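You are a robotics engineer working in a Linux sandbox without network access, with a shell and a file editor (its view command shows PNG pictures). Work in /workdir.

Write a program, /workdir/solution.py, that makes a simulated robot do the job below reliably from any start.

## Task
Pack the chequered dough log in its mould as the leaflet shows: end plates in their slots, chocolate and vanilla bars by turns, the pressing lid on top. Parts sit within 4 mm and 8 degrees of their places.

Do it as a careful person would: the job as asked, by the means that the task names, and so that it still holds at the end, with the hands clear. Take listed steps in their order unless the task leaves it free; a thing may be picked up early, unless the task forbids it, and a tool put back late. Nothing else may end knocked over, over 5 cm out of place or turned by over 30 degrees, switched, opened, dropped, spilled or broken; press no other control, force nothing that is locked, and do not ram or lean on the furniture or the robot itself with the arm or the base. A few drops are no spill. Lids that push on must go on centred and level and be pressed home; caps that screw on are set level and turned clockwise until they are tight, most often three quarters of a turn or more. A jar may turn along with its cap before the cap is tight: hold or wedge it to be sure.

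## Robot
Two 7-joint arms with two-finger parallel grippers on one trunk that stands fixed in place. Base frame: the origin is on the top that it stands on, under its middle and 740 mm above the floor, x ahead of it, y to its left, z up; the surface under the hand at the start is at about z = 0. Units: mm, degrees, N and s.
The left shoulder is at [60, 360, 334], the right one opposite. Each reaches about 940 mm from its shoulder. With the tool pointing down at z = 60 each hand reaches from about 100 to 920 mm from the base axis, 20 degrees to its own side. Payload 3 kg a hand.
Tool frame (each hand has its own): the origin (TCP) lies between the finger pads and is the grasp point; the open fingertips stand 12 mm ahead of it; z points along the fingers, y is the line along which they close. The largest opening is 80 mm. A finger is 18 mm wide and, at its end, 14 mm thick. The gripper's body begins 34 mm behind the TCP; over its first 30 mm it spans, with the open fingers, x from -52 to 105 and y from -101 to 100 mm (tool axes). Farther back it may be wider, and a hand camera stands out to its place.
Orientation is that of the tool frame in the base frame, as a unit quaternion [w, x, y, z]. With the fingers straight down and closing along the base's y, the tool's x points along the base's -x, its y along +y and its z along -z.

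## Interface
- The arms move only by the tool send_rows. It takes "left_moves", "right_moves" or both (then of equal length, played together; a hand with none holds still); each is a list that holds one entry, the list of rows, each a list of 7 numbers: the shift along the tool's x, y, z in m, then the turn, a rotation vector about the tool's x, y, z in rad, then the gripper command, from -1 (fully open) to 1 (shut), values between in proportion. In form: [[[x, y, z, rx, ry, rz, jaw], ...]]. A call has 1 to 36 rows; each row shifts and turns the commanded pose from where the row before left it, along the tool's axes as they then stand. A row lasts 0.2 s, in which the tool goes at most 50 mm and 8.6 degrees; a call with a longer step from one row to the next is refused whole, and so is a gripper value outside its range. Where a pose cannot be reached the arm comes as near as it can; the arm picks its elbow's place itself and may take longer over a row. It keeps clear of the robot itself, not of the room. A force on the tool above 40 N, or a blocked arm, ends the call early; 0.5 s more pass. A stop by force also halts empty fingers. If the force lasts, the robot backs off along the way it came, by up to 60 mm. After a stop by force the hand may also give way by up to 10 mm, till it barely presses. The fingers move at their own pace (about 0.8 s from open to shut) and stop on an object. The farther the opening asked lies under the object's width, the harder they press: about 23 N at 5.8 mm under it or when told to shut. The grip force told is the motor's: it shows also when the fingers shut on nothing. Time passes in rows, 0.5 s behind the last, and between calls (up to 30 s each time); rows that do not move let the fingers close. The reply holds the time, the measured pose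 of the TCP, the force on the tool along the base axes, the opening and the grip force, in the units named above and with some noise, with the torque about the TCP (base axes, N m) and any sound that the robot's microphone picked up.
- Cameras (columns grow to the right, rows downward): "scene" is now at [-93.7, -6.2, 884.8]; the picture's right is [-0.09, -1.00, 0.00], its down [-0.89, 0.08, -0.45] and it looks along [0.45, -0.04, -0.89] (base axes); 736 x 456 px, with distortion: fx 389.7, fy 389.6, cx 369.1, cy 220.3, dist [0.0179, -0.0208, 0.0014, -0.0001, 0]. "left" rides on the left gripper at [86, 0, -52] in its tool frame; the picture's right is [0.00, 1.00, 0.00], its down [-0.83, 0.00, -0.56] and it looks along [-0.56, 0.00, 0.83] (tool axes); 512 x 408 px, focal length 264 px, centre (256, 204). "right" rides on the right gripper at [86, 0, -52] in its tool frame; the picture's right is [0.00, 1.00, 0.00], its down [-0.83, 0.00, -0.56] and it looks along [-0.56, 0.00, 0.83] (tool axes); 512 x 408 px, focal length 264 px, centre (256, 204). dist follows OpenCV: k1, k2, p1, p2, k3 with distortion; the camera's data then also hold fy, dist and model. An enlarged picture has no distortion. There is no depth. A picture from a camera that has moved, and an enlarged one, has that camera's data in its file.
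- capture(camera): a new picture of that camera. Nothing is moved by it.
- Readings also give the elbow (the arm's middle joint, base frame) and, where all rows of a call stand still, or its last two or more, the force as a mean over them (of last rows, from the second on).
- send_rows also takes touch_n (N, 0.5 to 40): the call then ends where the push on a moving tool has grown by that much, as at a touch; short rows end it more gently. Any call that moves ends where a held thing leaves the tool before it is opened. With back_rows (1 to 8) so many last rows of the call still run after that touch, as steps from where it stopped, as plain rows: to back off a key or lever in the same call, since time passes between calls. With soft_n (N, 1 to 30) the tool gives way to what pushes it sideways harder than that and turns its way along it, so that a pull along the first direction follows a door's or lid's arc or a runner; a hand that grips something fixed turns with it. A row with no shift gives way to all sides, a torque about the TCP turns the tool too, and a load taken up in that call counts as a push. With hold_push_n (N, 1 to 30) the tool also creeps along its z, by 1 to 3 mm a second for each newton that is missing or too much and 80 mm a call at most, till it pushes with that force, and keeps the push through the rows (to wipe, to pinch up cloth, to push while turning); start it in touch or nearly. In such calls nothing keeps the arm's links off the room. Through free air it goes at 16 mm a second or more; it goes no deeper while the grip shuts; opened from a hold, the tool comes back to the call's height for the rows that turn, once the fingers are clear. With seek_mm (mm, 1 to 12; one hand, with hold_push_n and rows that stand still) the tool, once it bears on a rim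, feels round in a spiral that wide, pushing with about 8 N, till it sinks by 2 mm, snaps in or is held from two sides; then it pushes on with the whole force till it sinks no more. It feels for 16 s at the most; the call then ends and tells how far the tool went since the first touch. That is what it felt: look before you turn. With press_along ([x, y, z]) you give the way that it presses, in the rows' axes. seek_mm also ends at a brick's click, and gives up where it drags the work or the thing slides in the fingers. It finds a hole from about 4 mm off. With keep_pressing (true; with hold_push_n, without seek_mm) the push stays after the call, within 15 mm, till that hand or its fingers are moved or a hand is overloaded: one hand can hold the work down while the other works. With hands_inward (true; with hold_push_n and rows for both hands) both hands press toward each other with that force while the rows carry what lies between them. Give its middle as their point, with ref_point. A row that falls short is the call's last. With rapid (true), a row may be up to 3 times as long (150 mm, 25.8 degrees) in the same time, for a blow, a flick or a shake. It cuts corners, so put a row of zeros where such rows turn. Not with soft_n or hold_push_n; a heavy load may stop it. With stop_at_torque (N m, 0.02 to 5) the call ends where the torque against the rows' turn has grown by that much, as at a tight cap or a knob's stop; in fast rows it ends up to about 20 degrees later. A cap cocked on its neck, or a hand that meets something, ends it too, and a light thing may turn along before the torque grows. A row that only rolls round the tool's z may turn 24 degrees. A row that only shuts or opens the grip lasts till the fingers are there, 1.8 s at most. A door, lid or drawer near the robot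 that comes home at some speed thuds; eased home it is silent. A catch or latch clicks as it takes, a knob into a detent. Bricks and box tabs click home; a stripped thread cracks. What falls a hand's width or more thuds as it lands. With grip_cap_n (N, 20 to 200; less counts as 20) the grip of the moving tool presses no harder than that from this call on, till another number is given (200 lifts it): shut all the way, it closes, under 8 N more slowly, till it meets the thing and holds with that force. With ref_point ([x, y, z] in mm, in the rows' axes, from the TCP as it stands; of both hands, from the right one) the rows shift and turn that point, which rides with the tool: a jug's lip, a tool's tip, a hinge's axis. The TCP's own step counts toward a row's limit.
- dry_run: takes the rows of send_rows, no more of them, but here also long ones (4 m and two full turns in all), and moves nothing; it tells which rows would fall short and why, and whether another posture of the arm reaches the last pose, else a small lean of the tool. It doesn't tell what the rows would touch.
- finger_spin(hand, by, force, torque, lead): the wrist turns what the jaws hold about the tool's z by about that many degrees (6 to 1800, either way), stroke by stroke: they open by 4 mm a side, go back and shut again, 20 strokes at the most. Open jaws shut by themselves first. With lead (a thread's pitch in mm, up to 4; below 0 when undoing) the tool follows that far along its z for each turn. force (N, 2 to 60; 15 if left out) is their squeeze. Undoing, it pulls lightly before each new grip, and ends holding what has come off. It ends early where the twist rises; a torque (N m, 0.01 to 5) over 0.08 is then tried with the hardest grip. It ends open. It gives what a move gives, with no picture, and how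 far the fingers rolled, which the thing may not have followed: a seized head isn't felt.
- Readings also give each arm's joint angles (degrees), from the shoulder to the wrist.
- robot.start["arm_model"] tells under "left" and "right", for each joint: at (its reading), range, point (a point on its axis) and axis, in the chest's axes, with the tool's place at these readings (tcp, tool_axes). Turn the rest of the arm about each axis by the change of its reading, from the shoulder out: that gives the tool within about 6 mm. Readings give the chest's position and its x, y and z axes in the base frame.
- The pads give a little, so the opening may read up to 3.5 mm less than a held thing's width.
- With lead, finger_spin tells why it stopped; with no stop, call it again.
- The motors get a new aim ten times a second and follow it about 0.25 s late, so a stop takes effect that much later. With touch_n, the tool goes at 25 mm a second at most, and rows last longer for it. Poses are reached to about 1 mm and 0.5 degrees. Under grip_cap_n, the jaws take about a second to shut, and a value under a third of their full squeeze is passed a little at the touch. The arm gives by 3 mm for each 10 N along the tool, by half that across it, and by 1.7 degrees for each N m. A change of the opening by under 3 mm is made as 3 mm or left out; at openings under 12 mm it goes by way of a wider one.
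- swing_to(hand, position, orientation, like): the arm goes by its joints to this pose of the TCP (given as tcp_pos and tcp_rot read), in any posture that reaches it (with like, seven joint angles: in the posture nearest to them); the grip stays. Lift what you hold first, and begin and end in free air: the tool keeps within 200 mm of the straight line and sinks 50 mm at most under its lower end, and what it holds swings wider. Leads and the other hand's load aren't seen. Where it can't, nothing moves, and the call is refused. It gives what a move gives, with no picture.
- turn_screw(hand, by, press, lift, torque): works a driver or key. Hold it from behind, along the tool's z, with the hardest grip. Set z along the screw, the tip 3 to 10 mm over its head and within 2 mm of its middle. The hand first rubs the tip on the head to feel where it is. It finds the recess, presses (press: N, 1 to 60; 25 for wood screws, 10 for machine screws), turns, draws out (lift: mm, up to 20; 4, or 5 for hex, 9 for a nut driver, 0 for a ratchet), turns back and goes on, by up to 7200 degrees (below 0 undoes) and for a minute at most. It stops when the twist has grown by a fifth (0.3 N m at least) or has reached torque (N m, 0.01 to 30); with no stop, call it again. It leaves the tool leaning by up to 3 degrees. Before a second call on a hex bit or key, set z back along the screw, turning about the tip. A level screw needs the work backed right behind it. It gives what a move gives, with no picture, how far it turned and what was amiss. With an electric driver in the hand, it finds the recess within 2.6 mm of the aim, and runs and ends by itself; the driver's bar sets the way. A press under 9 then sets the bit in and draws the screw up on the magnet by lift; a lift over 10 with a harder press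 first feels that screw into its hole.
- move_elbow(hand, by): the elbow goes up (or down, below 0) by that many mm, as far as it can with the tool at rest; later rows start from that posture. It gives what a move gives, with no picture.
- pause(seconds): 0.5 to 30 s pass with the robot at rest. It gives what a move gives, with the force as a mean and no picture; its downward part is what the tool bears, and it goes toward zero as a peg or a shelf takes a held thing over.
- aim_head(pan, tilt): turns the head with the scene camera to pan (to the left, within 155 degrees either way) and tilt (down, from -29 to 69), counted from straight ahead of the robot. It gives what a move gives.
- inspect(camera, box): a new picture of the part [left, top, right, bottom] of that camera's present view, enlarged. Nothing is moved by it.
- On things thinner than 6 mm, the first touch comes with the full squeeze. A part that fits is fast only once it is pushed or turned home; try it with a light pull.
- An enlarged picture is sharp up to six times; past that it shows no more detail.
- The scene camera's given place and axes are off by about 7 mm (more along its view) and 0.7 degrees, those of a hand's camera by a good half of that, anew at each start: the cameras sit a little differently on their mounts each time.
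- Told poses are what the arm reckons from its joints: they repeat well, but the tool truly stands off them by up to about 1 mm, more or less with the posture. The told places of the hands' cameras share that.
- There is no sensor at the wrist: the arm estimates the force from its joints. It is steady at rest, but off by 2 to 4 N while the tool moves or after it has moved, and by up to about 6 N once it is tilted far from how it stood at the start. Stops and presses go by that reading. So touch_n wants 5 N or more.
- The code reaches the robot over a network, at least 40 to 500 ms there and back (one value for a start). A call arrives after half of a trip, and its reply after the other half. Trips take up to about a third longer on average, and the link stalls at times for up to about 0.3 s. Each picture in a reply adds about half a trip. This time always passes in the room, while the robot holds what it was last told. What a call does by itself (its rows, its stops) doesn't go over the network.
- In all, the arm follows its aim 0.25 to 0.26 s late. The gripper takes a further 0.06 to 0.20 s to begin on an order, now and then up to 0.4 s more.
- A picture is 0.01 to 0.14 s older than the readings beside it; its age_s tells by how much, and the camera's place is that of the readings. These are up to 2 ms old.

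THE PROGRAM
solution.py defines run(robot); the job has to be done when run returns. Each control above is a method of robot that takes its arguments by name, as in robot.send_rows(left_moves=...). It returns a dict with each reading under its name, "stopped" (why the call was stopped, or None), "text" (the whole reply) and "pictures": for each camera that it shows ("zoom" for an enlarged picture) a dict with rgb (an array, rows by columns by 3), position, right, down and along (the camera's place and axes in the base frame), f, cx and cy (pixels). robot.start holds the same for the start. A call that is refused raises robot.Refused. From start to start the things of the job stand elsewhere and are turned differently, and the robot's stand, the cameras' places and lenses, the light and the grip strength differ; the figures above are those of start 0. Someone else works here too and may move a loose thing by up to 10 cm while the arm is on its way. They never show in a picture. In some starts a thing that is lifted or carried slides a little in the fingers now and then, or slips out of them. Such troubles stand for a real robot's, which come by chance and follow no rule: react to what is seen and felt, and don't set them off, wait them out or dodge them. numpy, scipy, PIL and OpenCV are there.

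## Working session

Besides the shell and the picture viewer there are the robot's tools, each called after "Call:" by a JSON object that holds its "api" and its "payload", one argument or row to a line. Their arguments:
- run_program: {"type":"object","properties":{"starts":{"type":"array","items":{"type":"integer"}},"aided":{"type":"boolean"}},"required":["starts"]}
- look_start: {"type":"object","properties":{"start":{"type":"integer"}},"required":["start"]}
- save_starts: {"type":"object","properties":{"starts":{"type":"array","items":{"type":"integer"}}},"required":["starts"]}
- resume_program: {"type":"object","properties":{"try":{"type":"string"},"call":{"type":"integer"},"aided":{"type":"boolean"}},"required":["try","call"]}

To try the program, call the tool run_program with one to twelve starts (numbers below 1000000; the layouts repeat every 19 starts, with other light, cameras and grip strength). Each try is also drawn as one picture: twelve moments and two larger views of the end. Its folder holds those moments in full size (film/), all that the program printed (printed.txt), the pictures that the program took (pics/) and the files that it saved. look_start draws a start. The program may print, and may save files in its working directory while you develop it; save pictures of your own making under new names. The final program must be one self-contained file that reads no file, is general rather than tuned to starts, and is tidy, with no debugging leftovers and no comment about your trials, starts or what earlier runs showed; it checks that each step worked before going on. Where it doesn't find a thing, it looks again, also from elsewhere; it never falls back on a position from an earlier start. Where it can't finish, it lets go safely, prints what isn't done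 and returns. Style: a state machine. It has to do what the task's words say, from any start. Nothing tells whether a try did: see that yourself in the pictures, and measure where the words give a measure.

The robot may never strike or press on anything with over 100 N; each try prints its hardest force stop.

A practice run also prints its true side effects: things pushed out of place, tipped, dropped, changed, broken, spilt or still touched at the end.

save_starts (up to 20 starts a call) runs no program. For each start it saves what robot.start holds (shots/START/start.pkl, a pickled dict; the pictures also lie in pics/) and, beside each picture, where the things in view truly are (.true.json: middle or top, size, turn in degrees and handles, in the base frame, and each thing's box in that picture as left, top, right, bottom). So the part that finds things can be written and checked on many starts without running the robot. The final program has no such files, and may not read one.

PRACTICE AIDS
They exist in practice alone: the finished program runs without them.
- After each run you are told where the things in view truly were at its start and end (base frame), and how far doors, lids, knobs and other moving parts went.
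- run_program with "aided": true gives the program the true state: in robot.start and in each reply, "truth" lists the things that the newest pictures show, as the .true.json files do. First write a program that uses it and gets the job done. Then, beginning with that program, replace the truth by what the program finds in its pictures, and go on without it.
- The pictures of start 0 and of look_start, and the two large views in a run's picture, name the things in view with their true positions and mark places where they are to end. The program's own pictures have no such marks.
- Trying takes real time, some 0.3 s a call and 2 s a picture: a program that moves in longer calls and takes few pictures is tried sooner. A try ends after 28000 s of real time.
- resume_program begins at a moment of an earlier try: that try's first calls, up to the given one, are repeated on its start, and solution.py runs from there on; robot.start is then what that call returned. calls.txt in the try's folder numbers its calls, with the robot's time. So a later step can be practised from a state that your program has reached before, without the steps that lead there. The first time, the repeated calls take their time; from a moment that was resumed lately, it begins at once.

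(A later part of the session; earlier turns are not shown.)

Call:
{"api": "run_program", "payload": {
  "starts": [95,96,98,101,103,104,106,107,109,110,111,113],
  "aided": true
}}

```text
start 95: the program ran to its end; ended at 668 s after 456 calls; force stops 0; side effects: none; picture: runs/038_start95/film.png
truly, at the start (base frame, mm): chocolate dough bar middle [262.0, 254.0, 19.0], turned -74.0 degrees; vanilla dough bar middle [292.0, -94.0, 19.0], turned -18.0 degrees; chocolate dough bar middle [319.0, 328.0, 19.0], turned -94.0 degrees; vanilla dough bar middle [274.0, -172.0, 19.0], turned -4.0 degrees; chocolate dough bar middle [372.0, 232.0, 19.0], turned -180.0 degrees; vanilla dough bar middle [271.0, -226.0, 19.0], turned -4.0 degrees; chocolate dough bar middle [419.0, 321.0, 19.0], turned -94.0 degrees; vanilla dough bar middle [259.0, -312.0, 19.0], turned 88.0 degrees; chocolate dough bar middle [488.0, 198.0, 18.0], turned 99.0 degrees; end plate middle [379.0, -261.0, 51.0], turned -94.0 degrees; end plate middle [439.0, -265.0, 51.0], turned -94.0 degrees; pressing lid middle [418.0, -175.0, 28.0], turned 167.0 degrees; leaflet middle [656.0, 74.0, 133.0], turned -91.0 degrees; dough bar board middle [369.0, 324.0, 5.0], turned -94.0 degrees; mould parts board middle [342.0, -203.0, 12.0], turned -94.0 degrees; log mould middle [370.0, 50.0, 43.0], turned -90.0 degrees
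truly, at the end (base frame, mm): chocolate dough bar middle [351.0, 51.0, 65.0], turned -90.0 degrees; vanilla dough bar middle [351.0, 49.0, 47.0], turned 90.0 degrees; chocolate dough bar middle [351.0, 50.0, 29.0], turned -90.0 degrees; vanilla dough bar middle [369.0, 49.0, 65.0], turned 90.0 degrees; chocolate dough bar middle [388.0, 51.0, 29.0], turned 90.0 degrees; end plate middle [370.0, -14.0, 61.0], turned 0.0 degrees; end plate middle [369.0, 114.0, 61.0], turned 0.0 degrees; pressing lid middle [370.0, 51.0, 92.0], turned 90.0 degrees
the log is packed

start 96: the program ran to its end; ended at 615 s after 423 calls; force stops 0; side effects: none; picture: runs/038_start96/film.png
truly, at the start (base frame, mm): chocolate dough bar middle [220.0, 239.0, 18.0], turned 108.0 degrees; vanilla dough bar middle [261.0, -195.0, 18.0], turned -73.0 degrees; chocolate dough bar middle [303.0, 222.0, 19.0], turned -95.0 degrees; vanilla dough bar middle [305.0, -285.0, 19.0], turned -3.0 degrees; chocolate dough bar middle [365.0, 269.0, 19.0], turned -102.0 degrees; vanilla dough bar middle [303.0, -339.0, 19.0], turned -3.0 degrees; chocolate dough bar middle [403.0, 212.0, 19.0], turned -95.0 degrees; vanilla dough bar middle [322.0, -422.0, 19.0], turned -177.0 degrees; chocolate dough bar middle [471.0, 280.0, 19.0], turned 79.0 degrees; end plate middle [411.0, -373.0, 51.0], turned -93.0 degrees; end plate middle [471.0, -376.0, 51.0], turned -93.0 degrees; pressing lid middle [445.0, -264.0, 28.0], turned -3.0 degrees; leaflet middle [642.0, 11.0, 133.0], turned -86.0 degrees; mould parts board middle [374.0, -316.0, 12.0], turned -93.0 degrees
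truly, at the end (base frame, mm): chocolate dough bar middle [352.0, -48.0, 65.0], turned 90.0 degrees; vanilla dough bar middle [351.0, -50.0, 47.0], turned -90.0 degrees; chocolate dough bar middle [370.0, -51.0, 47.0], turned -90.0 degrees; vanilla dough bar middle [388.0, -50.0, 47.0], turned 90.0 degrees; chocolate dough bar middle [352.0, -50.0, 29.0], turned -90.0 degrees; vanilla dough bar middle [371.0, -50.0, 65.0], turned -90.0 degrees; chocolate dough bar middle [389.0, -50.0, 29.0], turned -90.0 degrees; end plate middle [371.0, -114.0, 61.0], turned 0.0 degrees; end plate middle [371.0, 15.0, 61.0], turned -180.0 degrees; pressing lid middle [370.0, -50.0, 92.0], turned 90.0 degrees
the log is packed

start 98: the program ran to its end; ended at 688 s after 448 calls; force stops 0; side effects: none; picture: runs/038_start98/film.png
truly, at the start (base frame, mm): chocolate dough bar middle [204.0, 248.0, 9.0], turned -106.0 degrees; vanilla dough bar middle [255.0, -296.0, 18.0], turned 82.0 degrees; chocolate dough bar middle [297.0, 142.0, 19.0], turned -97.0 degrees; vanilla dough bar middle [306.0, -386.0, 19.0], turned 1.0 degrees; chocolate dough bar middle [346.0, 136.0, 19.0], turned -97.0 degrees; vanilla dough bar middle [307.0, -439.0, 19.0], turned 1.0 degrees; chocolate dough bar middle [396.0, 130.0, 19.0], turned -97.0 degrees; vanilla dough bar middle [308.0, -492.0, 19.0], turned 1.0 degrees; chocolate dough bar middle [402.0, 23.0, 19.0], turned -28.0 degrees; end plate middle [418.0, -465.0, 51.0], turned -89.0 degrees; end plate middle [478.0, -463.0, 51.0], turned -89.0 degrees; pressing lid middle [443.0, -354.0, 28.0], turned 1.0 degrees; mould parts board middle [376.0, -411.0, 12.0], turned -89.0 degrees; leaflet middle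 [635.0, -212.0, 133.0], turned -92.0 degrees; barrel cap middle [360.0, -710.0, 13.0], turned -90.0 degrees; log mould middle [370.0, -150.0, 43.0], turned -90.0 degrees
truly, at the end (base frame, mm): chocolate dough bar middle [351.0, -149.0, 65.0], turned -90.0 degrees; vanilla dough bar middle [388.0, -151.0, 47.0], turned 90.0 degrees; vanilla dough bar middle [370.0, -151.0, 29.0], turned -90.0 degrees; chocolate dough bar middle [352.0, -151.0, 29.0], turned -90.0 degrees; vanilla dough bar middle [351.0, -151.0, 47.0], turned 90.0 degrees; chocolate dough bar middle [389.0, -151.0, 29.0], turned -90.0 degrees; chocolate dough bar middle [388.0, -151.0, 65.0], turned 90.0 degrees; end plate middle [371.0, -214.0, 61.0], turned 0.0 degrees; end plate middle [370.0, -86.0, 61.0], turned -180.0 degrees; pressing lid middle [370.0, -149.0, 92.0], turned 90.0 degrees
the log is packed

start 101: the program ran to its end; ended at 700 s after 423 calls; force stops 0; side effects: none; picture: runs/038_start101/film.png
truly, at the start (base frame, mm): chocolate dough bar middle [253.0, 272.0, 19.0], turned 100.0 degrees; vanilla dough bar middle [276.0, -248.0, 19.0], turned 6.0 degrees; chocolate dough bar middle [309.0, 243.0, 19.0], turned -84.0 degrees; vanilla dough bar middle [282.0, -300.0, 19.0], turned 6.0 degrees; chocolate dough bar middle [358.0, 248.0, 19.0], turned -84.0 degrees; vanilla dough bar middle [255.0, -352.0, 19.0], turned -2.0 degrees; chocolate dough bar middle [408.0, 253.0, 19.0], turned -84.0 degrees; vanilla dough bar middle [294.0, -407.0, 19.0], turned 6.0 degrees; chocolate dough bar middle [476.0, 239.0, 19.0], turned 94.0 degrees; end plate middle [401.0, -369.0, 51.0], turned -84.0 degrees; end plate middle [460.0, -363.0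, 51.0], turned -84.0 degrees; pressing lid middle [401.0, -255.0, 28.0], turned 86.0 degrees; leaflet middle [615.0, -85.0, 133.0], turned -90.0 degrees; mould parts board middle [355.0, -319.0, 12.0], turned -84.0 degrees; dough bar board middle [358.0, 248.0, 5.0], turned -84.0 degrees; log mould middle [370.0, -50.0, 43.0], turned -90.0 degrees
truly, at the end (base frame, mm): chocolate dough bar middle [370.0, -48.0, 47.0], turned -89.0 degrees; chocolate dough bar middle [352.0, -50.0, 65.0], turned -90.0 degrees; vanilla dough bar middle [351.0, -51.0, 47.0], turned 90.0 degrees; chocolate dough bar middle [352.0, -51.0, 29.0], turned -90.0 degrees; chocolate dough bar middle [389.0, -51.0, 29.0], turned -90.0 degrees; end plate middle [370.0, -115.0, 61.0], turned 0.0 degrees; end plate middle [370.0, 14.0, 61.0], turned 0.0 degrees; pressing lid middle [370.0, -50.0, 92.0], turned 90.0 degrees
the log is packed

start 103: the program ran to its end; ended at 549 s after 409 calls; force stops 0; side effects: none; picture: runs/038_start103/film.png
truly, at the start (base frame, mm): chocolate dough bar middle [272.0, 234.0, 19.0], turned -97.0 degrees; vanilla dough bar middle [300.0, -215.0, 19.0], turned -9.0 degrees; chocolate dough bar middle [321.0, 228.0, 19.0], turned -97.0 degrees; vanilla dough bar middle [292.0, -267.0, 19.0], turned -9.0 degrees; chocolate dough bar middle [371.0, 222.0, 19.0], turned -97.0 degrees; vanilla dough bar middle [284.0, -321.0, 19.0], turned -9.0 degrees; chocolate dough bar middle [429.0, 143.0, 19.0], turned -94.0 degrees; vanilla dough bar middle [265.0, -399.0, 19.0], turned -171.0 degrees; chocolate dough bar middle [474.0, 278.0, 19.0], turned -157.0 degrees; end plate middle [389.0, -365.0, 51.0], turned -99.0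 degrees; end plate middle [448.0, -374.0, 51.0], turned -99.0 degrees; pressing lid middle [433.0, -260.0, 28.0], turned -9.0 degrees; leaflet middle [641.0, -83.0, 133.0], turned -93.0 degrees; mould parts board middle [357.0, -304.0, 12.0], turned -99.0 degrees; log mould middle [370.0, -50.0, 43.0], turned -90.0 degrees; dough bar board middle [371.0, 222.0, 5.0], turned -97.0 degrees
truly, at the end (base frame, mm): chocolate dough bar middle [388.0, -51.0, 65.0], turned -90.0 degrees; vanilla dough bar middle [370.0, -51.0, 65.0], turned -90.0 degrees; chocolate dough bar middle [351.0, -50.0, 65.0], turned -90.0 degrees; vanilla dough bar middle [388.0, -51.0, 47.0], turned 90.0 degrees; vanilla dough bar middle [352.0, -51.0, 47.0], turned 90.0 degrees; chocolate dough bar middle [353.0, -51.0, 29.0], turned 90.0 degrees; end plate middle [371.0, -114.0, 61.0], turned 0.0 degrees; end plate middle [371.0, 14.0, 61.0], turned 180.0 degrees; pressing lid middle [370.0, -50.0, 92.0], turned -90.0 degrees
the log is packed

start 104: the program ran to its end; ended at 671 s after 457 calls; force stops 0; side effects: none; picture: runs/038_start104/film.png
truly, at the start (base frame, mm): chocolate dough bar middle [203.0, 210.0, 19.0], turned 90.0 degrees; vanilla dough bar middle [181.0, -109.0, 19.0], turned 72.0 degrees; chocolate dough bar middle [261.0, 279.0, 19.0], turned -92.0 degrees; vanilla dough bar middle [232.0, -193.0, 19.0], turned 3.0 degrees; chocolate dough bar middle [311.0, 277.0, 19.0], turned -92.0 degrees; vanilla dough bar middle [250.0, -232.0, 19.0], turned 178.0 degrees; chocolate dough bar middle [355.0, 356.0, 19.0], turned 89.0 degrees; vanilla dough bar middle [214.0, -310.0, 19.0], turned 177.0 degrees; chocolate dough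 bar middle [442.0, 335.0, 19.0], turned 133.0 degrees; end plate middle [345.0, -270.0, 51.0], turned -87.0 degrees; end plate middle [405.0, -267.0, 51.0], turned -87.0 degrees; pressing lid middle [368.0, -159.0, 28.0], turned 3.0 degrees; leaflet middle [581.0, -9.0, 133.0], turned -85.0 degrees; dough bar board middle [311.0, 277.0, 5.0], turned -92.0 degrees; log mould middle [320.0, 50.0, 43.0], turned -90.0 degrees; mould parts board middle [303.0, -217.0, 12.0], turned -87.0 degrees
truly, at the end (base frame, mm): chocolate dough bar middle [339.0, 49.0, 65.0], turned 91.0 degrees; chocolate dough bar middle [301.0, 48.0, 65.0], turned -90.0 degrees; chocolate dough bar middle [301.0, 52.0, 29.0], turned -90.0 degrees; vanilla dough bar middle [301.0, 50.0, 47.0], turned -90.0 degrees; chocolate dough bar middle [320.0, 51.0, 47.0], turned 90.0 degrees; chocolate dough bar middle [339.0, 49.0, 29.0], turned 90.0 degrees; end plate middle [320.0, -15.0, 61.0], turned 0.0 degrees; end plate middle [321.0, 115.0, 61.0], turned -179.0 degrees; pressing lid middle [320.0, 50.0, 92.0], turned 90.0 degrees
setback in grasp: the chocolate bar has slipped
the log is packed

start 106: the program ran to its end; ended at 610 s after 431 calls; force stops 0; side effects: none; picture: runs/038_start106/film.png
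truly, at the start (base frame, mm): chocolate dough bar middle [224.0, 264.0, 9.0], turned 80.0 degrees; vanilla dough bar middle [276.0, -196.0, 19.0], turned 19.0 degrees; chocolate dough bar middle [319.0, 201.0, 19.0], turned -94.0 degrees; vanilla dough bar middle [297.0, -270.0, 19.0], turned -11.0 degrees; chocolate dough bar middle [369.0, 198.0, 19.0], turned -94.0 degrees; vanilla dough bar middle [287.0, -323.0, 19.0], turned -11.0 degrees; chocolate dough bar middle [410.0, 150.0, 19.0], turned -98.0 degrees; vanilla dough bar middle [225.0, -388.0, 19.0], turned -146.0 degrees; chocolate dough bar middle [480.0, 264.0, 19.0], turned -79.0 degrees; end plate middle [389.0, -371.0, 51.0], turned -101.0 degrees; end plate middle [448.0, -383.0, 51.0], turned -101.0 degrees; pressing lid middle [447.0, -221.0, 28.0], turned -14.0 degrees; mould parts board middle [360.0, -310.0, 12.0], turned -101.0 degrees; leaflet middle [644.0, -76.0, 133.0], turned -91.0 degrees; dough bar board middle [369.0, 198.0, 5.0], turned -94.0 degrees; log mould middle [370.0, -50.0, 43.0], turned -90.0 degrees
truly, at the end (base frame, mm): chocolate dough bar middle [351.0, -49.0, 65.0], turned 90.0 degrees; chocolate dough bar middle [351.0, -50.0, 29.0], turned -90.0 degrees; vanilla dough bar middle [352.0, -51.0, 47.0], turned -90.0 degrees; end plate middle [371.0, -114.0, 61.0], turned 0.0 degrees; end plate middle [370.0, 15.0, 61.0], turned -180.0 degrees; pressing lid middle [370.0, -50.0, 92.0], turned -90.0 degrees
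the log is packed

start 107: the program ran to its end; ended at 869 s after 491 calls; force stops 0; side effects: none; picture: runs/038_start107/film.png
truly, at the start (base frame, mm): chocolate dough bar middle [249.0, 284.0, 19.0], turned 69.0 degrees; vanilla dough bar middle [258.0, -208.0, 19.0], turned -34.0 degrees; chocolate dough bar middle [262.0, 152.0, 19.0], turned -6.0 degrees; vanilla dough bar middle [290.0, -283.0, 19.0], turned 0.0 degrees; chocolate dough bar middle [362.0, 204.0, 19.0], turned -93.0 degrees; vanilla dough bar middle [290.0, -337.0, 19.0], turned 0.0 degrees; chocolate dough bar middle [421.0, 245.0, 19.0], turned 89.0 degrees; vanilla dough bar middle [224.0, -420.0, 18.0], turned -138.0 degrees; chocolate dough bar middle [488.0, 134.0, 19.0], turned -79.0 degrees; end plate middle [400.0, -365.0, 51.0], turned -90.0 degrees; end plate middle [460.0, -365.0, 51.0], turned -90.0 degrees; pressing lid middle [449.0, -221.0, 28.0], turned 155.0 degrees; mould parts board middle [360.0, -310.0, 12.0], turned -90.0 degrees; leaflet middle [636.0, -101.0, 133.0], turned -92.0 degrees; log mould middle [370.0, -50.0, 43.0], turned -90.0 degrees; dough bar board middle [362.0, 204.0, 5.0], turned -93.0 degrees
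truly, at the end (base frame, mm): chocolate dough bar middle [352.0, -50.0, 65.0], turned 90.0 degrees; vanilla dough bar middle [352.0, -51.0, 47.0], turned -90.0 degrees; vanilla dough bar middle [370.0, -51.0, 65.0], turned -90.0 degrees; chocolate dough bar middle [351.0, -51.0, 29.0], turned -90.0 degrees; end plate middle [371.0, -115.0, 61.0], turned 0.0 degrees; end plate middle [371.0, 14.0, 61.0], turned -180.0 degrees; pressing lid middle [370.0, -50.0, 92.0], turned -90.0 degrees
setback in approach: the left arm finds no way
setback in grasp: stopped in row 5 (right hand): the held thing left the tool; the commanded pose is now the measured one
the log is packed

start 109: the program ran to its end; ended at 634 s after 459 calls; force stops 0; side effects: none; picture: runs/038_start109/film.png
truly, at the start (base frame, mm): chocolate dough bar middle [256.0, 284.0, 19.0], turned -123.0 degrees; vanilla dough bar middle [238.0, -219.0, 19.0], turned 155.0 degrees; chocolate dough bar middle [312.0, 197.0, 19.0], turned -96.0 degrees; vanilla dough bar middle [290.0, -283.0, 19.0], turned 0.0 degrees; chocolate dough bar middle [362.0, 191.0, 19.0], turned -96.0 degrees; vanilla dough bar middle [298.0, -339.0, 19.0], turned 176.0 degrees; chocolate dough bar middle [411.0, 186.0, 19.0], turned -96.0 degrees; vanilla dough bar middle [255.0, -426.0, 18.0], turned -103.0 degrees; chocolate dough bar middle [501.0, 232.0, 18.0], turned -142.0 degrees; end plate middle [400.0, -365.0, 51.0], turned -90.0 degrees; end plate middle [460.0, -365.0, 51.0], turned -90.0 degrees; pressing lid middle [446.0, -226.0, 28.0], turned 9.0 degrees; leaflet middle [636.0, -65.0, 133.0], turned -88.0 degrees; dough bar board middle [362.0, 191.0, 5.0], turned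 -96.0 degrees; log mould middle [370.0, -50.0, 43.0], turned -90.0 degrees; mould parts board middle [360.0, -310.0, 12.0], turned -90.0 degrees
truly, at the end (base frame, mm): chocolate dough bar middle [352.0, -49.0, 65.0], turned -90.0 degrees; chocolate dough bar middle [351.0, -50.0, 29.0], turned -90.0 degrees; vanilla dough bar middle [352.0, -50.0, 47.0], turned -90.0 degrees; vanilla dough bar middle [371.0, -51.0, 65.0], turned 90.0 degrees; chocolate dough bar middle [389.0, -51.0, 65.0], turned 90.0 degrees; end plate middle [371.0, -115.0, 61.0], turned 0.0 degrees; end plate middle [371.0, 15.0, 61.0], turned 180.0 degrees; pressing lid middle [370.0, -50.0, 92.0], turned 90.0 degrees
the log is packed

start 110: the program ran to its end; ended at 768 s after 501 calls; force stops 0; side effects: none; picture: runs/038_start110/film.png
truly, at the start (base frame, mm): chocolate dough bar middle [191.0, 244.0, 18.0], turned 74.0 degrees; vanilla dough bar middle [184.0, -35.0, 9.0], turned 4.0 degrees; chocolate dough bar middle [243.0, 401.0, 19.0], turned -55.0 degrees; vanilla dough bar middle [252.0, -137.0, 19.0], turned 1.0 degrees; chocolate dough bar middle [295.0, 288.0, 19.0], turned 150.0 degrees; vanilla dough bar middle [264.0, -191.0, 19.0], turned -169.0 degrees; chocolate dough bar middle [373.0, 434.0, 19.0], turned 73.0 degrees; vanilla dough bar middle [189.0, -255.0, 18.0], turned 22.0 degrees; chocolate dough bar middle [419.0, 281.0, 19.0], turned -102.0 degrees; end plate middle [364.0, -216.0, 51.0], turned -89.0 degrees; end plate middle [424.0, -215.0, 51.0], turned -89.0 degrees; pressing lid middle [394.0, -67.0, 28.0], turned 25.0 degrees; leaflet middle [580.0, 85.0, 133.0], turned -90.0 degrees; dough bar board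 middle [308.0, 369.0, 5.0], turned -86.0 degrees; log mould middle [320.0, 100.0, 43.0], turned -90.0 degrees; mould parts board middle [323.0, -162.0, 12.0], turned -89.0 degrees
truly, at the end (base frame, mm): chocolate dough bar middle [301.0, 98.0, 65.0], turned 90.0 degrees; vanilla dough bar middle [320.0, 99.0, 65.0], turned 90.0 degrees; chocolate dough bar middle [338.0, 101.0, 29.0], turned 90.0 degrees; chocolate dough bar middle [301.0, 99.0, 29.0], turned 90.0 degrees; vanilla dough bar middle [301.0, 101.0, 47.0], turned -90.0 degrees; chocolate dough bar middle [319.0, 100.0, 47.0], turned -90.0 degrees; end plate middle [321.0, 36.0, 61.0], turned 0.0 degrees; end plate middle [320.0, 164.0, 61.0], turned 0.0 degrees; pressing lid middle [319.0, 100.0, 92.0], turned 90.0 degrees
the log is packed

start 111: the program ran to its end; ended at 848 s after 463 calls; force stops 0; side effects: none; picture: runs/038_start111/film.png
truly, at the start (base frame, mm): chocolate dough bar middle [247.0, 354.0, 19.0], turned 98.0 degrees; vanilla dough bar middle [309.0, -181.0, 19.0], turned -6.0 degrees; chocolate dough bar middle [310.0, 258.0, 19.0], turned -98.0 degrees; vanilla dough bar middle [303.0, -234.0, 19.0], turned -6.0 degrees; chocolate dough bar middle [367.0, 256.0, 19.0], turned -89.0 degrees; vanilla dough bar middle [297.0, -287.0, 19.0], turned -6.0 degrees; chocolate dough bar middle [419.0, 260.0, 19.0], turned -105.0 degrees; vanilla dough bar middle [216.0, -363.0, 17.0], turned 49.0 degrees; chocolate dough bar middle [472.0, 244.0, 19.0], turned -104.0 degrees; end plate middle [403.0, -327.0, 51.0], turned -96.0 degrees; end plate middle [463.0, -334.0, 51.0], turned -96.0 degrees; pressing lid middle [448.0, -204.0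, 28.0], turned 117.0 degrees; leaflet middle [632.0, 33.0, 133.0], turned -89.0 degrees; mould parts board middle [370.0, -268.0, 12.0], turned -96.0 degrees; log mould middle [370.0, 0.0, 43.0], turned -90.0 degrees
truly, at the end (base frame, mm): chocolate dough bar middle [351.0, 0.0, 65.0], turned 90.0 degrees; vanilla dough bar middle [352.0, 0.0, 47.0], turned 90.0 degrees; chocolate dough bar middle [352.0, 0.0, 29.0], turned -90.0 degrees; vanilla dough bar middle [369.0, 0.0, 65.0], turned 90.0 degrees; chocolate dough bar middle [389.0, -1.0, 65.0], turned -90.0 degrees; end plate middle [370.0, -65.0, 61.0], turned 0.0 degrees; end plate middle [371.0, 64.0, 61.0], turned 180.0 degrees; pressing lid middle [370.0, 0.0, 92.0], turned 90.0 degrees
setback in approach: the left arm finds no way
the log is packed

start 113: the program ran to its end; ended at 946 s after 690 calls; force stops 1, the hardest at 40 N; side effects: none; picture: runs/038_start113/film.png
truly, at the start (base frame, mm): chocolate dough bar middle [205.0, 240.0, 9.0], turned -87.0 degrees; vanilla dough bar middle [238.0, -237.0, 19.0], turned -110.0 degrees; chocolate dough bar middle [312.0, 189.0, 19.0], turned -86.0 degrees; vanilla dough bar middle [284.0, -315.0, 19.0], turned 13.0 degrees; chocolate dough bar middle [362.0, 192.0, 19.0], turned -86.0 degrees; vanilla dough bar middle [296.0, -367.0, 19.0], turned 13.0 degrees; chocolate dough bar middle [412.0, 195.0, 19.0], turned -86.0 degrees; vanilla dough bar middle [308.0, -419.0, 19.0], turned 13.0 degrees; chocolate dough bar middle [456.0, 231.0, 19.0], turned 101.0 degrees; end plate middle [409.0, -369.0, 51.0], turned -77.0 degrees; end plate middle [468.0, -355.0, 51.0], turned -77.0 degrees; pressing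 lid middle [433.0, -278.0, 28.0], turned 12.0 degrees; leaflet middle [638.0, 7.0, 133.0], turned -86.0 degrees; mould parts board middle [358.0, -325.0, 12.0], turned -77.0 degrees; dough bar board middle [362.0, 192.0, 5.0], turned -86.0 degrees; log mould middle [370.0, -50.0, 43.0], turned -90.0 degrees
truly, at the end (base frame, mm): chocolate dough bar middle [350.0, -51.0, 65.0], turned -89.0 degrees; chocolate dough bar middle [387.0, -51.0, 65.0], turned -89.0 degrees; vanilla dough bar middle [352.0, -53.0, 47.0], turned -89.0 degrees; chocolate dough bar middle [352.0, -52.0, 29.0], turned 91.0 degrees; vanilla dough bar middle [369.0, -53.0, 65.0], turned 91.0 degrees; chocolate dough bar middle [388.0, -52.0, 29.0], turned -89.0 degrees; end plate middle [371.0, -116.0, 61.0], turned 1.0 degrees; end plate middle [369.0, 13.0, 61.0], turned 1.0 degrees; pressing lid middle [471.0, -138.0, 23.0], turned 36.0 degrees
setback in bring: the chocolate bar has slipped
setback in close_in: the left hand has no room at the vanilla bar
setback in search: stopped (right hand): the force on the tool passed its limit at 40 N (the readings are from after the stop); the commanded pose is now the measured one
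setback in bring: stopped in row 6 (right hand): the held thing left the tool; the commanded pose is now the measured one
setback in approach: the right hand has no room at the pressing lid
not done: pressing lid
```

```bash
cd /workdir; grep -n "^[a-z]\|plan \|!!\|STOPPED\|examined" runs/038_start113/log.txt | cut -c1-170 | awk -F: '$1>330' | head -150
```

```text
337:close_in #249 t=371 cpu=92 bar 2 of layer 2
341:grasp #252 t=375 cpu=93 bar 2 of layer 2
348:bring #258 t=382 cpu=93 bar 2 of layer 2
352:  !! Setback('the chocolate bar has slipped')
353:recover #261 t=386 cpu=94 bar 2 of layer 2
355:put_back #262 t=389 cpu=94 bar 2 of layer 2
362:choose #268 t=402 cpu=94 bar 2 of layer 2
363:revisit #268 t=402 cpu=94 bar 2 of layer 2
365:check #271 t=408 cpu=94 bar 2 of layer 2
384:choose #275 t=410 cpu=112 bar 2 of layer 2
385:search #275 t=410 cpu=112 bar 2 of layer 2
389:choose #284 t=434 cpu=119 bar 2 of layer 2
390:   plan right [312.3 190.1  19. ] cost 12 [  0.    0.   13.5   0.    0.  180. ] 28 0
391:approach #284 t=434 cpu=120 bar 2 of layer 2
399:close_in #292 t=452 cpu=120 bar 2 of layer 2
403:grasp #295 t=454 cpu=120 bar 2 of layer 2
410:bring #301 t=461 cpu=122 bar 2 of layer 2
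415:lower #304 t=467 cpu=123 bar 2 of layer 2
423:check #311 t=477 cpu=123 bar 2 of layer 2
428:choose #315 t=479 cpu=123 bar 2 of layer 2
429:choose #315 t=479 cpu=123 bar 2 of layer 2
430:   plan left [ 295.4 -366.3   18.9] cost 16 [  0.    0.   13.5   0.    0.  180. ] 28 0
431:approach #315 t=479 cpu=124 bar 3 of layer 2
439:close_in #330 t=502 cpu=124 bar 3 of layer 2
445:  !! Setback('the left hand has no room at the vanilla bar')
446:recover #335 t=506 cpu=125 bar 3 of layer 2
448:choose #336 t=510 cpu=125 bar 3 of layer 2
449:   plan left [ 323.7 -376.9   19. ] cost 41 [ 0.   0.  13.5  0.   0.   0. ] 23 0
450:approach #336 t=510 cpu=125 bar 3 of layer 2
458:close_in #344 t=520 cpu=126 bar 3 of layer 2
462:grasp #347 t=523 cpu=127 bar 3 of layer 2
469:bring #353 t=530 cpu=127 bar 3 of layer 2
474:lower #356 t=535 cpu=127 bar 3 of layer 2
482:check #363 t=544 cpu=127 bar 3 of layer 2
487:choose #367 t=547 cpu=128 bar 3 of layer 2
488:choose #367 t=547 cpu=128 bar 3 of layer 2
489:   plan left [361.6 193.6  19. ] cost 15 [  0.    0.   13.5   0.    0.  180. ] 28 0
490:approach #367 t=547 cpu=128 bar 1 of layer 3
498:close_in #373 t=553 cpu=128 bar 1 of layer 3
502:grasp #376 t=556 cpu=128 bar 1 of layer 3
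509:bring #382 t=562 cpu=129 bar 1 of layer 3
514:lower #385 t=567 cpu=130 bar 1 of layer 3
522:check #392 t=577 cpu=130 bar 1 of layer 3
527:choose #396 t=580 cpu=131 bar 1 of layer 3
528:choose #396 t=580 cpu=131 bar 1 of layer 3
529:   plan right [ 307.3 -418.4   18.9] cost 33 [ 0.  0. 15.  0. 30.  0.] 28 0
530:approach #396 t=580 cpu=131 bar 2 of layer 3
538:close_in #405 t=593 cpu=132 bar 2 of layer 3
542:grasp #408 t=596 cpu=132 bar 2 of layer 3
549:bring #414 t=602 cpu=133 bar 2 of layer 3
554:lower #417 t=609 cpu=133 bar 2 of layer 3
562:check #424 t=618 cpu=133 bar 2 of layer 3
567:choose #428 t=620 cpu=134 bar 2 of layer 3
568:choose #428 t=620 cpu=134 bar 2 of layer 3
569:   plan right [203.7 239.7   9. ] cost 21 Drag [287.5 165.1   9.    0.    0.  122.8] 180 (-15, 15) 35.0
570:approach #428 t=620 cpu=143 bar 3 of layer 3
578:close_in #436 t=639 cpu=144 bar 3 of layer 3
582:nudge #439 t=642 cpu=145 bar 3 of layer 3
585:   STOPPED send_rows stopped in row 1 (right hand): the held thing left the tool; the commanded pose is now the measured one
596:choose #447 t=661 cpu=147 bar 3 of layer 3
597:search #447 t=661 cpu=147 bar 3 of layer 3
598:   STOPPED swing_to stopped (right hand): the force on the tool passed its limit at 40 N (the readings are from after the stop); the commanded pose is now the measure
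599:  !! Setback('stopped (right hand): the force on the tool passed its limit at 40 N (the readings are from after the stop); the commanded pose is now the measured one'
600:recover #448 t=666 cpu=147 bar 3 of layer 3
602:choose #449 t=668 cpu=147 bar 3 of layer 3
603:search #449 t=668 cpu=147 bar 3 of layer 3
607:choose #460 t=678 cpu=151 bar 3 of layer 3
608:   plan right [238.1 243.8  19. ] cost 18 [  0.   0.  14.   0. -10.   0.] 28 0
609:approach #460 t=678 cpu=151 bar 3 of layer 3
617:close_in #466 t=690 cpu=152 bar 3 of layer 3
621:grasp #469 t=692 cpu=153 bar 3 of layer 3
628:bring #475 t=700 cpu=154 bar 3 of layer 3
633:lower #478 t=706 cpu=154 bar 3 of layer 3
641:check #485 t=714 cpu=154 bar 3 of layer 3
646:choose #489 t=717 cpu=155 bar 3 of layer 3
647:choose #489 t=717 cpu=155 bar 3 of layer 3
648:   plan right [ 432.8 -277.1   28. ] cost 5 [0. 0. 9. 0. 0. 0.] 28 0
649:approach #489 t=717 cpu=155 pressing lid
657:close_in #494 t=722 cpu=156 pressing lid
661:grasp #497 t=725 cpu=157 pressing lid
668:bring #503 t=732 cpu=158 pressing lid
669:   STOPPED send_rows stopped in row 6 (right hand): the held thing left the tool; the commanded pose is now the measured one
671:  !! Setback('stopped in row 6 (right hand): the held thing left the tool; the commanded pose is now the measured one')
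672:recover #504 t=736 cpu=158 pressing lid
674:put_back #505 t=738 cpu=158 pressing lid
680:choose #510 t=748 cpu=158 pressing lid
681:revisit #510 t=748 cpu=158 pressing lid
683:check #513 t=753 cpu=158 pressing lid
716:choose #517 t=755 cpu=222 pressing lid
717:search #517 t=755 cpu=222 pressing lid
729:choose #533 t=806 cpu=234 pressing lid
730:   plan left [ 401.9 -189.4   26. ] cost 9 Push [ 484.2 -132.6   26.   -10.8    1.    34.9] 90 [12.  0.  0.] 0.0
731:approach #533 t=806 cpu=240 pressing lid
739:nudge #544 t=831 cpu=242 pressing lid
750:choose #552 t=847 cpu=244 pressing lid
751:   plan right [ 474.2 -136.9   28. ] cost 27 [ 0.   0.   9.8  0.  15.   0. ] 28 0
752:approach #552 t=847 cpu=244 pressing lid
759:  !! Setback('the right hand has no room at the pressing lid')
760:recover #561 t=864 cpu=245 pressing lid
762:choose #562 t=866 cpu=245 pressing lid
763:search #562 t=866 cpu=245 pressing lid
766:choose #570 t=871 cpu=246 pressing lid
767:search #570 t=871 cpu=246 pressing lid
771:choose #576 t=874 cpu=248 pressing lid
772:search #576 t=874 cpu=248 pressing lid
775:choose #582 t=878 cpu=249 pressing lid
776:search #582 t=878 cpu=249 pressing lid
780:choose #588 t=880 cpu=251 pressing lid
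781:search #588 t=880 cpu=251 pressing lid
785:choose #594 t=884 cpu=253 pressing lid
786:search #594 t=884 cpu=254 pressing lid
789:choose #600 t=889 cpu=254 pressing lid
790:search #600 t=889 cpu=254 pressing lid
794:choose #606 t=892 cpu=256 pressing lid
795:search #606 t=892 cpu=257 pressing lid
799:choose #612 t=896 cpu=259 pressing lid
800:search #612 t=896 cpu=259 pressing lid
804:choose #618 t=900 cpu=261 pressing lid
805:search #618 t=900 cpu=261 pressing lid
809:choose #624 t=904 cpu=263 pressing lid
810:search #624 t=904 cpu=264 pressing lid
813:choose #630 t=908 cpu=264 pressing lid
814:search #630 t=908 cpu=265 pressing lid
817:choose #636 t=911 cpu=265 pressing lid
818:search #636 t=911 cpu=265 pressing lid
822:choose #642 t=914 cpu=267 pressing lid
823:search #642 t=914 cpu=268 pressing lid
827:choose #648 t=918 cpu=270 pressing lid
828:search #648 t=918 cpu=270 pressing lid
832:choose #654 t=922 cpu=272 pressing lid
833:search #654 t=922 cpu=272 pressing lid
837:choose #660 t=926 cpu=274 pressing lid
838:search #660 t=926 cpu=274 pressing lid
841:choose #666 t=930 cpu=275 pressing lid
842:search #666 t=930 cpu=275 pressing lid
846:choose #672 t=933 cpu=277 pressing lid
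847:search #672 t=933 cpu=277 pressing lid
851:choose #678 t=937 cpu=279 pressing lid
852:search #678 t=937 cpu=280 pressing lid
856:choose #684 t=941 cpu=281 pressing lid
857:search #684 t=941 cpu=282 pressing lid
861:choose #690 t=945 cpu=283 pressing lid
862:finish #690 t=945 cpu=283 pressing lid
```

View /workdir/runs/038_start113/film.png

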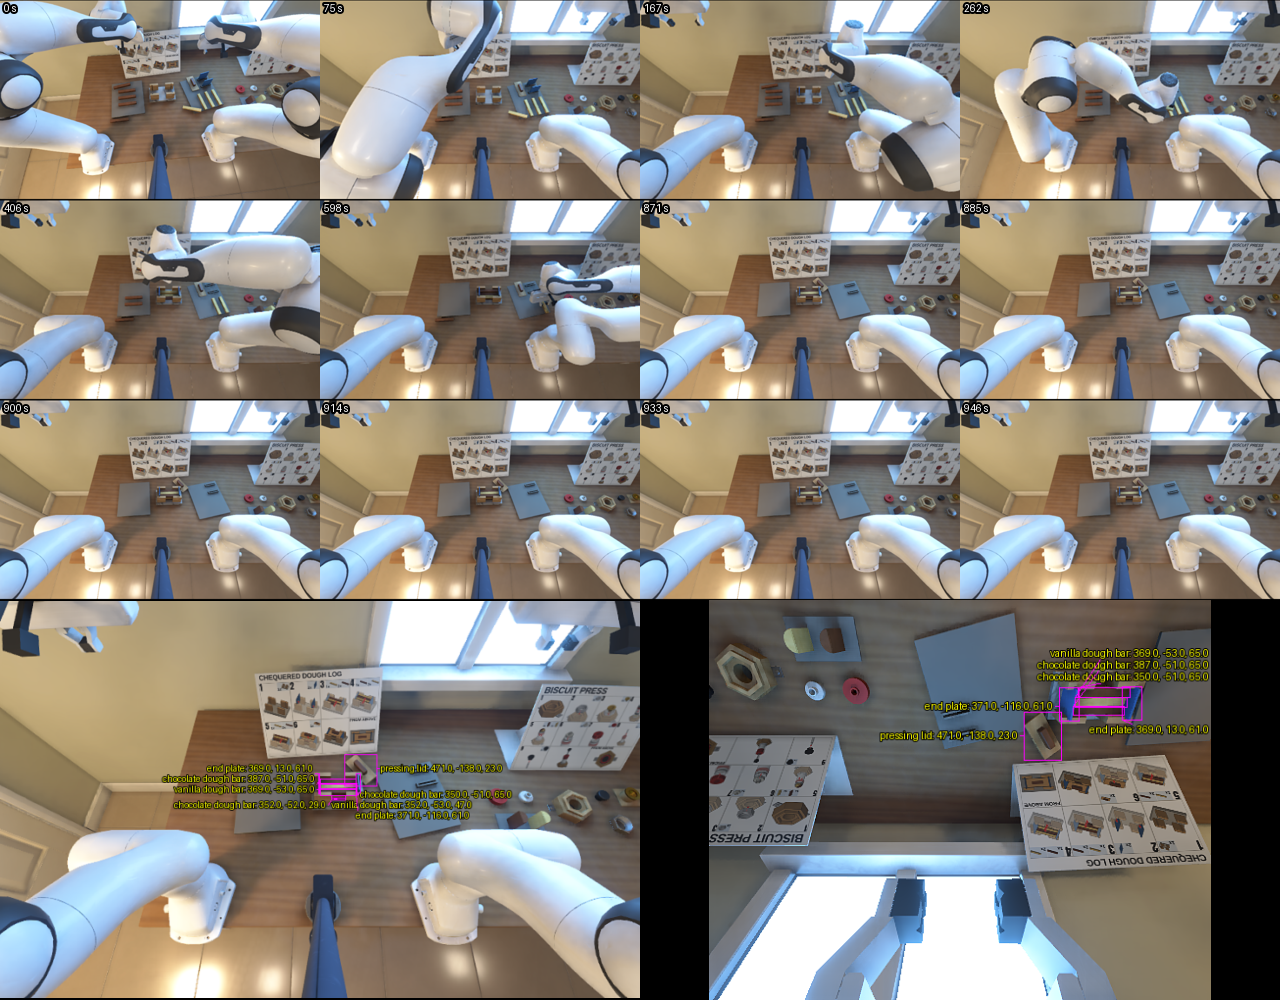

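```bash
cd /workdir; sed -n '582,608p;668,680p;717,770p' runs/038_start113/log.txt | cut -c1-200; grep -n "" runs/038_start113/calls.txt | sed -n '445,452p' | cut -c1-420
```

```text
nudge #439 t=642 cpu=145 bar 3 of layer 3
   #440 r to [198.4 187.7  45.6] off [ 0.1  0.1 -0.5] [-0.1  0.1 -0.2] F [3.1, -0.3, 0.7] w 28.1 0.0
   #441 r to [203.7 193.8  24.6] off [ 0.8 -0.3  0.1] [ 0.   0.  -0.2] F [1.1, -1.5, 2.6] w 28.1 0.1
   STOPPED send_rows stopped in row 1 (right hand): the held thing left the tool; the commanded pose is now the measured one
   #442 r to [203.9 193.7  24.6] off [ 0.4 -0.2  0.2] [ 0.   0.  -0.1] F [1.4, -1.4, 2.9] w 17.6 1.1
   #443 r to [310.3 124.5  37.6] off [-0.2 -0.4  0.5] [-0.1  0.  -0.1] F [1.7, 0.0, 1.2] w 16.9 0.1
   #444 r to [310.3 124.3  37.7] off [-0.2 -0.2  0.2] [-0.1  0.  -0. ] F [1.7, 0.0, 1.1] w 28.1 0.1
   #445 r to [308.4 115.5  91.1] off [ 0.3 -0.1 -0.5] [-0.  0. -0.] F [1.9, -3.5, -0.1] w 28.1 0.0
   #446 r to [298.3  66.  221.5] off [-0.2 -0.3 -0.5] [-0.1  0.  -0.1] F [1.8, -1.3, 1.0] w 28.1 0.1
   v447 fit board 1.00 at [363.  192.3  -0. ] moved [ 0.9  2.2  0.  -0.  -0.   0. ] err [ 1.   0.3 -5. ] -0.3 tilt 0.0/0  
   v447 fit board 0.00 at [ 357.9 -325.1   -0.1] moved [0. 0. 0. 0. 0. 0.] err [  -4.1 -517.1   -5.1] 9.2 tilt 0.0/0  
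   v447 settle chocolate bar 0.29 at [284.7 174.2  19. ] moved [ 9.9 -2.4 10.   0.   0.   1.2] err [ 46.7 -67.8  -0. ] -0.3 tilt 0.0/90  
   v447 settle chocolate bar 0.51 at [226.1 149.1  19. ] moved [ 2.6  1.6 10.   0.  -0.  -2.3] err [-11.9 -92.9   0. ] -30.3 tilt 0.0/90  
   v447 settle chocolate bar 0.35 at [351.1  53.5   9. ] moved [-4.3  1.8  0.   0.   0.   4.1] err [ -0.9 104.5 -20. ] -89.9 tilt 0.0/0  
choose #447 t=661 cpu=147 bar 3 of layer 3
search #447 t=661 cpu=147 bar 3 of layer 3
   STOPPED swing_to stopped (right hand): the force on the tool passed its limit at 40 N (the readings are from after the stop); the commanded pose is now the measured one
  !! Setback('stopped (right hand): the force on the tool passed its limit at 40 N (the readings are from after the stop); the commanded pose is now the measured one')
recover #448 t=666 cpu=147 bar 3 of layer 3
   #449 r to [419.1 -97.7 200. ] off [-0.8  1.2 -0.8] [-0.  -0.1  0.3] F [0.3, -0.8, 2.8] w 28.1 0.0
choose #449 t=668 cpu=147 bar 3 of layer 3
search #449 t=668 cpu=147 bar 3 of layer 3
   v460 fit board 0.88 at [362.4 192.7  -0. ] moved [ 0.5  0.6 -0.   0.   0.  -0.1]   
   v460 fit board 0.98 at [ 359.5 -326.1   -0.1] moved [-1.4 -1.3 -0.  -0.  -0.   0.1]   
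   v460 settle chocolate bar 0.91 at [238.1 243.8  19. ] moved [ 0.4  0.8 -0.   0.   0.  -4.3] err [ 0.1  1.8 -0. ] -0.3 tilt 0.0/90  
choose #460 t=678 cpu=151 bar 3 of layer 3
   plan right [238.1 243.8  19. ] cost 18 [  0.   0.  14.   0. -10.   0.] 28 0
bring #503 t=732 cpu=158 pressing lid
   STOPPED send_rows stopped in row 6 (right hand): the held thing left the tool; the commanded pose is now the measured one
   #504 r to [368.6 -49.5 148.3] off [  34.1 -121.4   -0.3] [ -0.2  -0.4 -41.5] F [1.1, -1.9, 0.6] w 0.0 28.3
  !! Setback('stopped in row 6 (right hand): the held thing left the tool; the commanded pose is now the measured one')
recover #504 t=736 cpu=158 pressing lid
   #505 r to [ 402.6 -171.1  200. ] off [-0.  -0.3  0.1] [ 0.1  0.  -0.1] F [0.4, -1.2, -0.5] w 0.0 28.0
put_back #505 t=738 cpu=158 pressing lid
   #506 r to [ 434.4 -277.5  149.4] off [-0.3 -0.1  0.1] [ 0.  -0.1 -0.2] F [0.0, -1.7, -0.9] w 0.0 28.3
   #507 r to [ 434.4 -277.5   62.3] off [ 0.3 -0.1  0.2] [ 0.  -0.2 -0.1] F [0.8, -1.4, 0.3] w 0.0 28.8
   #508 r to [ 434.5 -277.6   62.3] off [-0.1 -0.1  0. ] [-0.   0.3  0. ] F [0.6, -1.5, -0.1] w 28.1 0.0
   #509 r to [ 434.5 -277.6   87.4] off [ 0.   0.2 -0.4] [-0.   0.1 -0.1] F [2.4, -1.9, 1.6] w 28.1 0.0
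   #510 r to [ 434.5 -277.5  152. ] off [-0.5  0.3 -0. ] [-0.   0.1  0.1] F [1.7, -3.3, -1.3] w 28.1 0.1
choose #510 t=748 cpu=158 pressing lid
search #517 t=755 cpu=222 pressing lid
   v526 fit board 0.83 at [362.7 192.7  -0. ] moved [ 0.2 -1.4  0.   0.  -0.  -0.1]   
   v526 fit board 0.90 at [ 359.5 -326.    -0.1] moved [-1.2 -1.2 -0.  -0.  -0.   0.1]   
   v526 settle pressing lid 0.57 at [ 380.4 -173.8   34.3] moved [-5.9  7.9 16.3  7.5 -5.   0.3] err [-21.6  15.2   8.3] 4.9 tilt 9.0/11  
   v526 settle pressing lid 0.61 at [ 267.9 -643.9   18. ] moved [-8.9 -3.9  0.  -0.   0.   0.3] err [-134.1 -454.9   -8. ] 55.3 tilt 0.0/11  
   v526 settle pressing lid 0.61 at [ 349.1 -153.9   36. ] moved [ 4.1  4.9 18.  -0.7 -7.9  7.1] err [-52.9  35.1  10. ] 62.2 tilt 8.0/11  
   v526 settle pressing lid 0.40 at [ 337.1 -610.7   18. ] moved [-1.5  2.5  0.   0.  -0.  -1.6] err [ -64.9 -421.7   -8. ] -46.6 tilt 0.0/11  
   v526 settle pressing lid 0.58 at [ 433.7 -342.6   41.9] moved [ 6.1  9.4 14.  -0.2 -0.   3.4] err [  31.7 -153.6   15.9] 68.4 tilt 0.2/11  
   #529 swing right [ -2. -42.  27. 154.  20.  67. 101.] off 0.3
   v533 fit board 0.00 at [362.7 192.7  -0. ] moved [0. 0. 0. 0. 0. 0.] err [  4.7 517.7 -12. ] -9.4 tilt 0.0/0  
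   v533 fit board 0.75 at [ 357.6 -326.5   -0.1] moved [-0.1  1.9  0.   0.  -0.  -0.1] err [ -0.4  -1.5 -12.1] 0.2 tilt 0.0/0  
   v533 settle pressing lid 0.98 at [ 401.9 -189.4   26. ] moved [ 5.2  1.6  8.  -9.6  4.6 -5. ] err [-0.1 -0.4 -0. ] -0.4 tilt 10.6/11  
choose #533 t=806 cpu=234 pressing lid
   plan left [ 401.9 -189.4   26. ] cost 9 Push [ 484.2 -132.6   26.   -10.8    1.    34.9] 90 [12.  0.  0.] 0.0
approach #533 t=806 cpu=240 pressing lid
   #540 swing left [  66.   42.   -2.   72.    3.   78. -172.] off 1.5
   #541 l to [ 358.7 -271.6  216.6] off [ 0.   0.2 -0.3] [-0.   0.  -0.2] F [-1.5, -1.7, 1.0] w 0.0 26.8
   #542 l to [ 358.7 -271.5  216.5] off [ 0.1  0.1 -0.2] [-0.   0.  -0.1] F [-1.6, -1.8, 1.2] w 0.0 27.3
   v543 settle pressing lid 0.78 at [ 402.2 -186.9   26. ] moved [ 1.7  1.9  0.4  0.5 -0.1  0.3] err [ 0.2  2.1 -0. ] -0.1 tilt 10.1/11  
   v543 fit board 0.98 at [361.4 193.7  -0. ] moved [ 1.1  1.3  0.   0.  -0.   0.2] err [  3.4 518.7 -12. ] -9.2 tilt 0.0/0  
   v543 fit board 0.98 at [ 357.5 -324.    -0.1] moved [ 2.4 -0.4  0.   0.  -0.  -0. ] err [ -0.5   1.  -12.1] 0.2 tilt 0.0/0  
   dry every row is in reach
nudge #544 t=831 cpu=242 pressing lid
   #545 l to [ 337.  -238.1   66.4] off [-0.2 -0.4  0.5] [ 0.1  0.  -0.3] F [-0.8, -2.0, 0.3] w 0.0 26.6
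   #546 l to [ 337.  -238.1   31.4] off [ 0.3 -0.   0.7] [0.  0.  0.2] F [-0.6, -0.8, 0.2] w 0.0 26.7
   #547 l to [ 337.1 -238.1   31.6] off [0.1 0.1 0.5] [0.  0.  0.1] F [-0.7, -0.8, 0.5] w 0.0 27.5
   #548 l to [ 425.5 -176.2   31.4] off [-0.1  0.3 -0.5] [0.  0.  0.2] F [-0.2, -2.8, 1.2] w 0.0 27.1
   #549 l to [ 425.5 -176.2   31.2] off [-0.3 -0.  -0.4] [0.  0.  0.1] F [-0.4, -2.7, 1.2] w 0.0 27.3
   #550 l to [ 420.5 -179.6   61.1] off [-0.5 -0.4 -0.3] [-0.1  0.1  0. ] F [0.9, -1.6, 1.3] w 0.0 27.5
   #551 l to [ 436.9 -203.5  198.3] off [-0.3 -0.2 -0.1] [-0.1  0.1  0.1] F [-1.1, -1.7, -0.8] w 0.0 27.4
   v552 fit board 0.99 at [361.6 193.2  -0. ] moved [-0.6 -0.2 -0.   0.  -0.   0.1] err [-0.4  1.2 -5. ] -0.2 tilt 0.0/0  
   v552 fit board 0.96 at [ 357.8 -324.    -0.1] moved [-0.1 -0.3 -0.   0.   0.  -0. ] err [ -0.2   1.  -12.1] 0.1 tilt 0.0/0  
   v552 settle pressing lid 0.67 at [ 474.2 -136.9   28. ] moved [-12.2  -0.6   1.1   9.2  -4.1   0.6] err [3.2 1.1 5. ] -0.2 tilt 0.0/12  
choose #552 t=847 cpu=244 pressing lid
   plan right [ 474.2 -136.9   28. ] cost 27 [ 0.   0.   9.8  0.  15.   0. ] 28 0
approach #552 t=847 cpu=244 pressing lid
   #558 swing right [ 32.  10.   1. 120.  -1.  65.  -2.] off 1.0
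   #559 r to [490.3 -75.8 221.4] off [0.8 0.8 0.1] [ 0.1 -0.1 -0. ] F [3.2, -1.8, -0.3] w 0.0 28.8
   #560 r to [490.5 -75.6 221.4] off [ 0.6  0.6 -0. ] [ 0.1 -0.1 -0. ] F [3.1, -1.8, -0.2] w 28.1 0.2
   v561 settle pressing lid 0.98 at [ 470.7 -137.8   23.2] moved [ -3.3   1.3  -4.8 -10.4  -0.1  -0. ] err [-0.3  0.2  0.2] -0.2 tilt 10.4/12  
   v561 fit board 0.98 at [361.9 191.9  -0. ] moved [-1.2 -0.3 -0.   0.  -0.  -0.1] err [-0.1 -0.1 -5. ] -0.3 tilt 0.0/0  
   v561 fit board 0.98 at [ 358.2 -327.3   -0.1] moved [-3.3  0.4  0.  -0.  -0.  -0. ] err [  0.2  -2.3 -12.1] 0.1 tilt 0.0/0  
  !! Setback('the right hand has no room at the pressing lid')
recover #561 t=864 cpu=245 pressing lid
   #562 r to [496.2 -71.4 246.3] off [ 0.1 -0.2  0.3] [0. 0. 0.] F [1.9, -1.7, 1.4] w 28.1 0.1
choose #562 t=866 cpu=245 pressing lid
search #562 t=866 cpu=245 pressing lid
   v570 fit board 0.75 at [364.4 192.8  -0. ] moved [ 0.7 -2.5 -0.   0.  -0.  -0.1]   
   v570 fit board 0.98 at [ 359.5 -326.1   -0.1] moved [ 0.8 -1.5 -0.  -0.  -0.   0.1]   
choose #570 t=871 cpu=246 pressing lid
search #570 t=871 cpu=246 pressing lid
   v576 fit board 0.76 at [364.6 192.9  -0. ] moved [ 0.  -0.2 -0.   0.  -0.   0. ]   
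   v576 fit board 0.99 at [ 359.5 -326.1   -0.1] moved [ 0. -0. -0. -0. -0.  0.]   
   v576 settle pressing lid 0.72 at [ 471.6 -136.9   23.2] moved [ 1.3  0.2  0.1 -2.4  0.5 -0.1] err [0.6 1.1 0.2] -0.3 tilt 12.8/12  
445:445 659.1 s send_rows
446:446 661.0 s send_rows
447:447 661.1 s inspect
448:448 665.5 s swing_to
449:449 667.9 s send_rows
450:450 669.7 s swing_to
451:451 671.4 s swing_to
452:452 673.2 s swing_to
```

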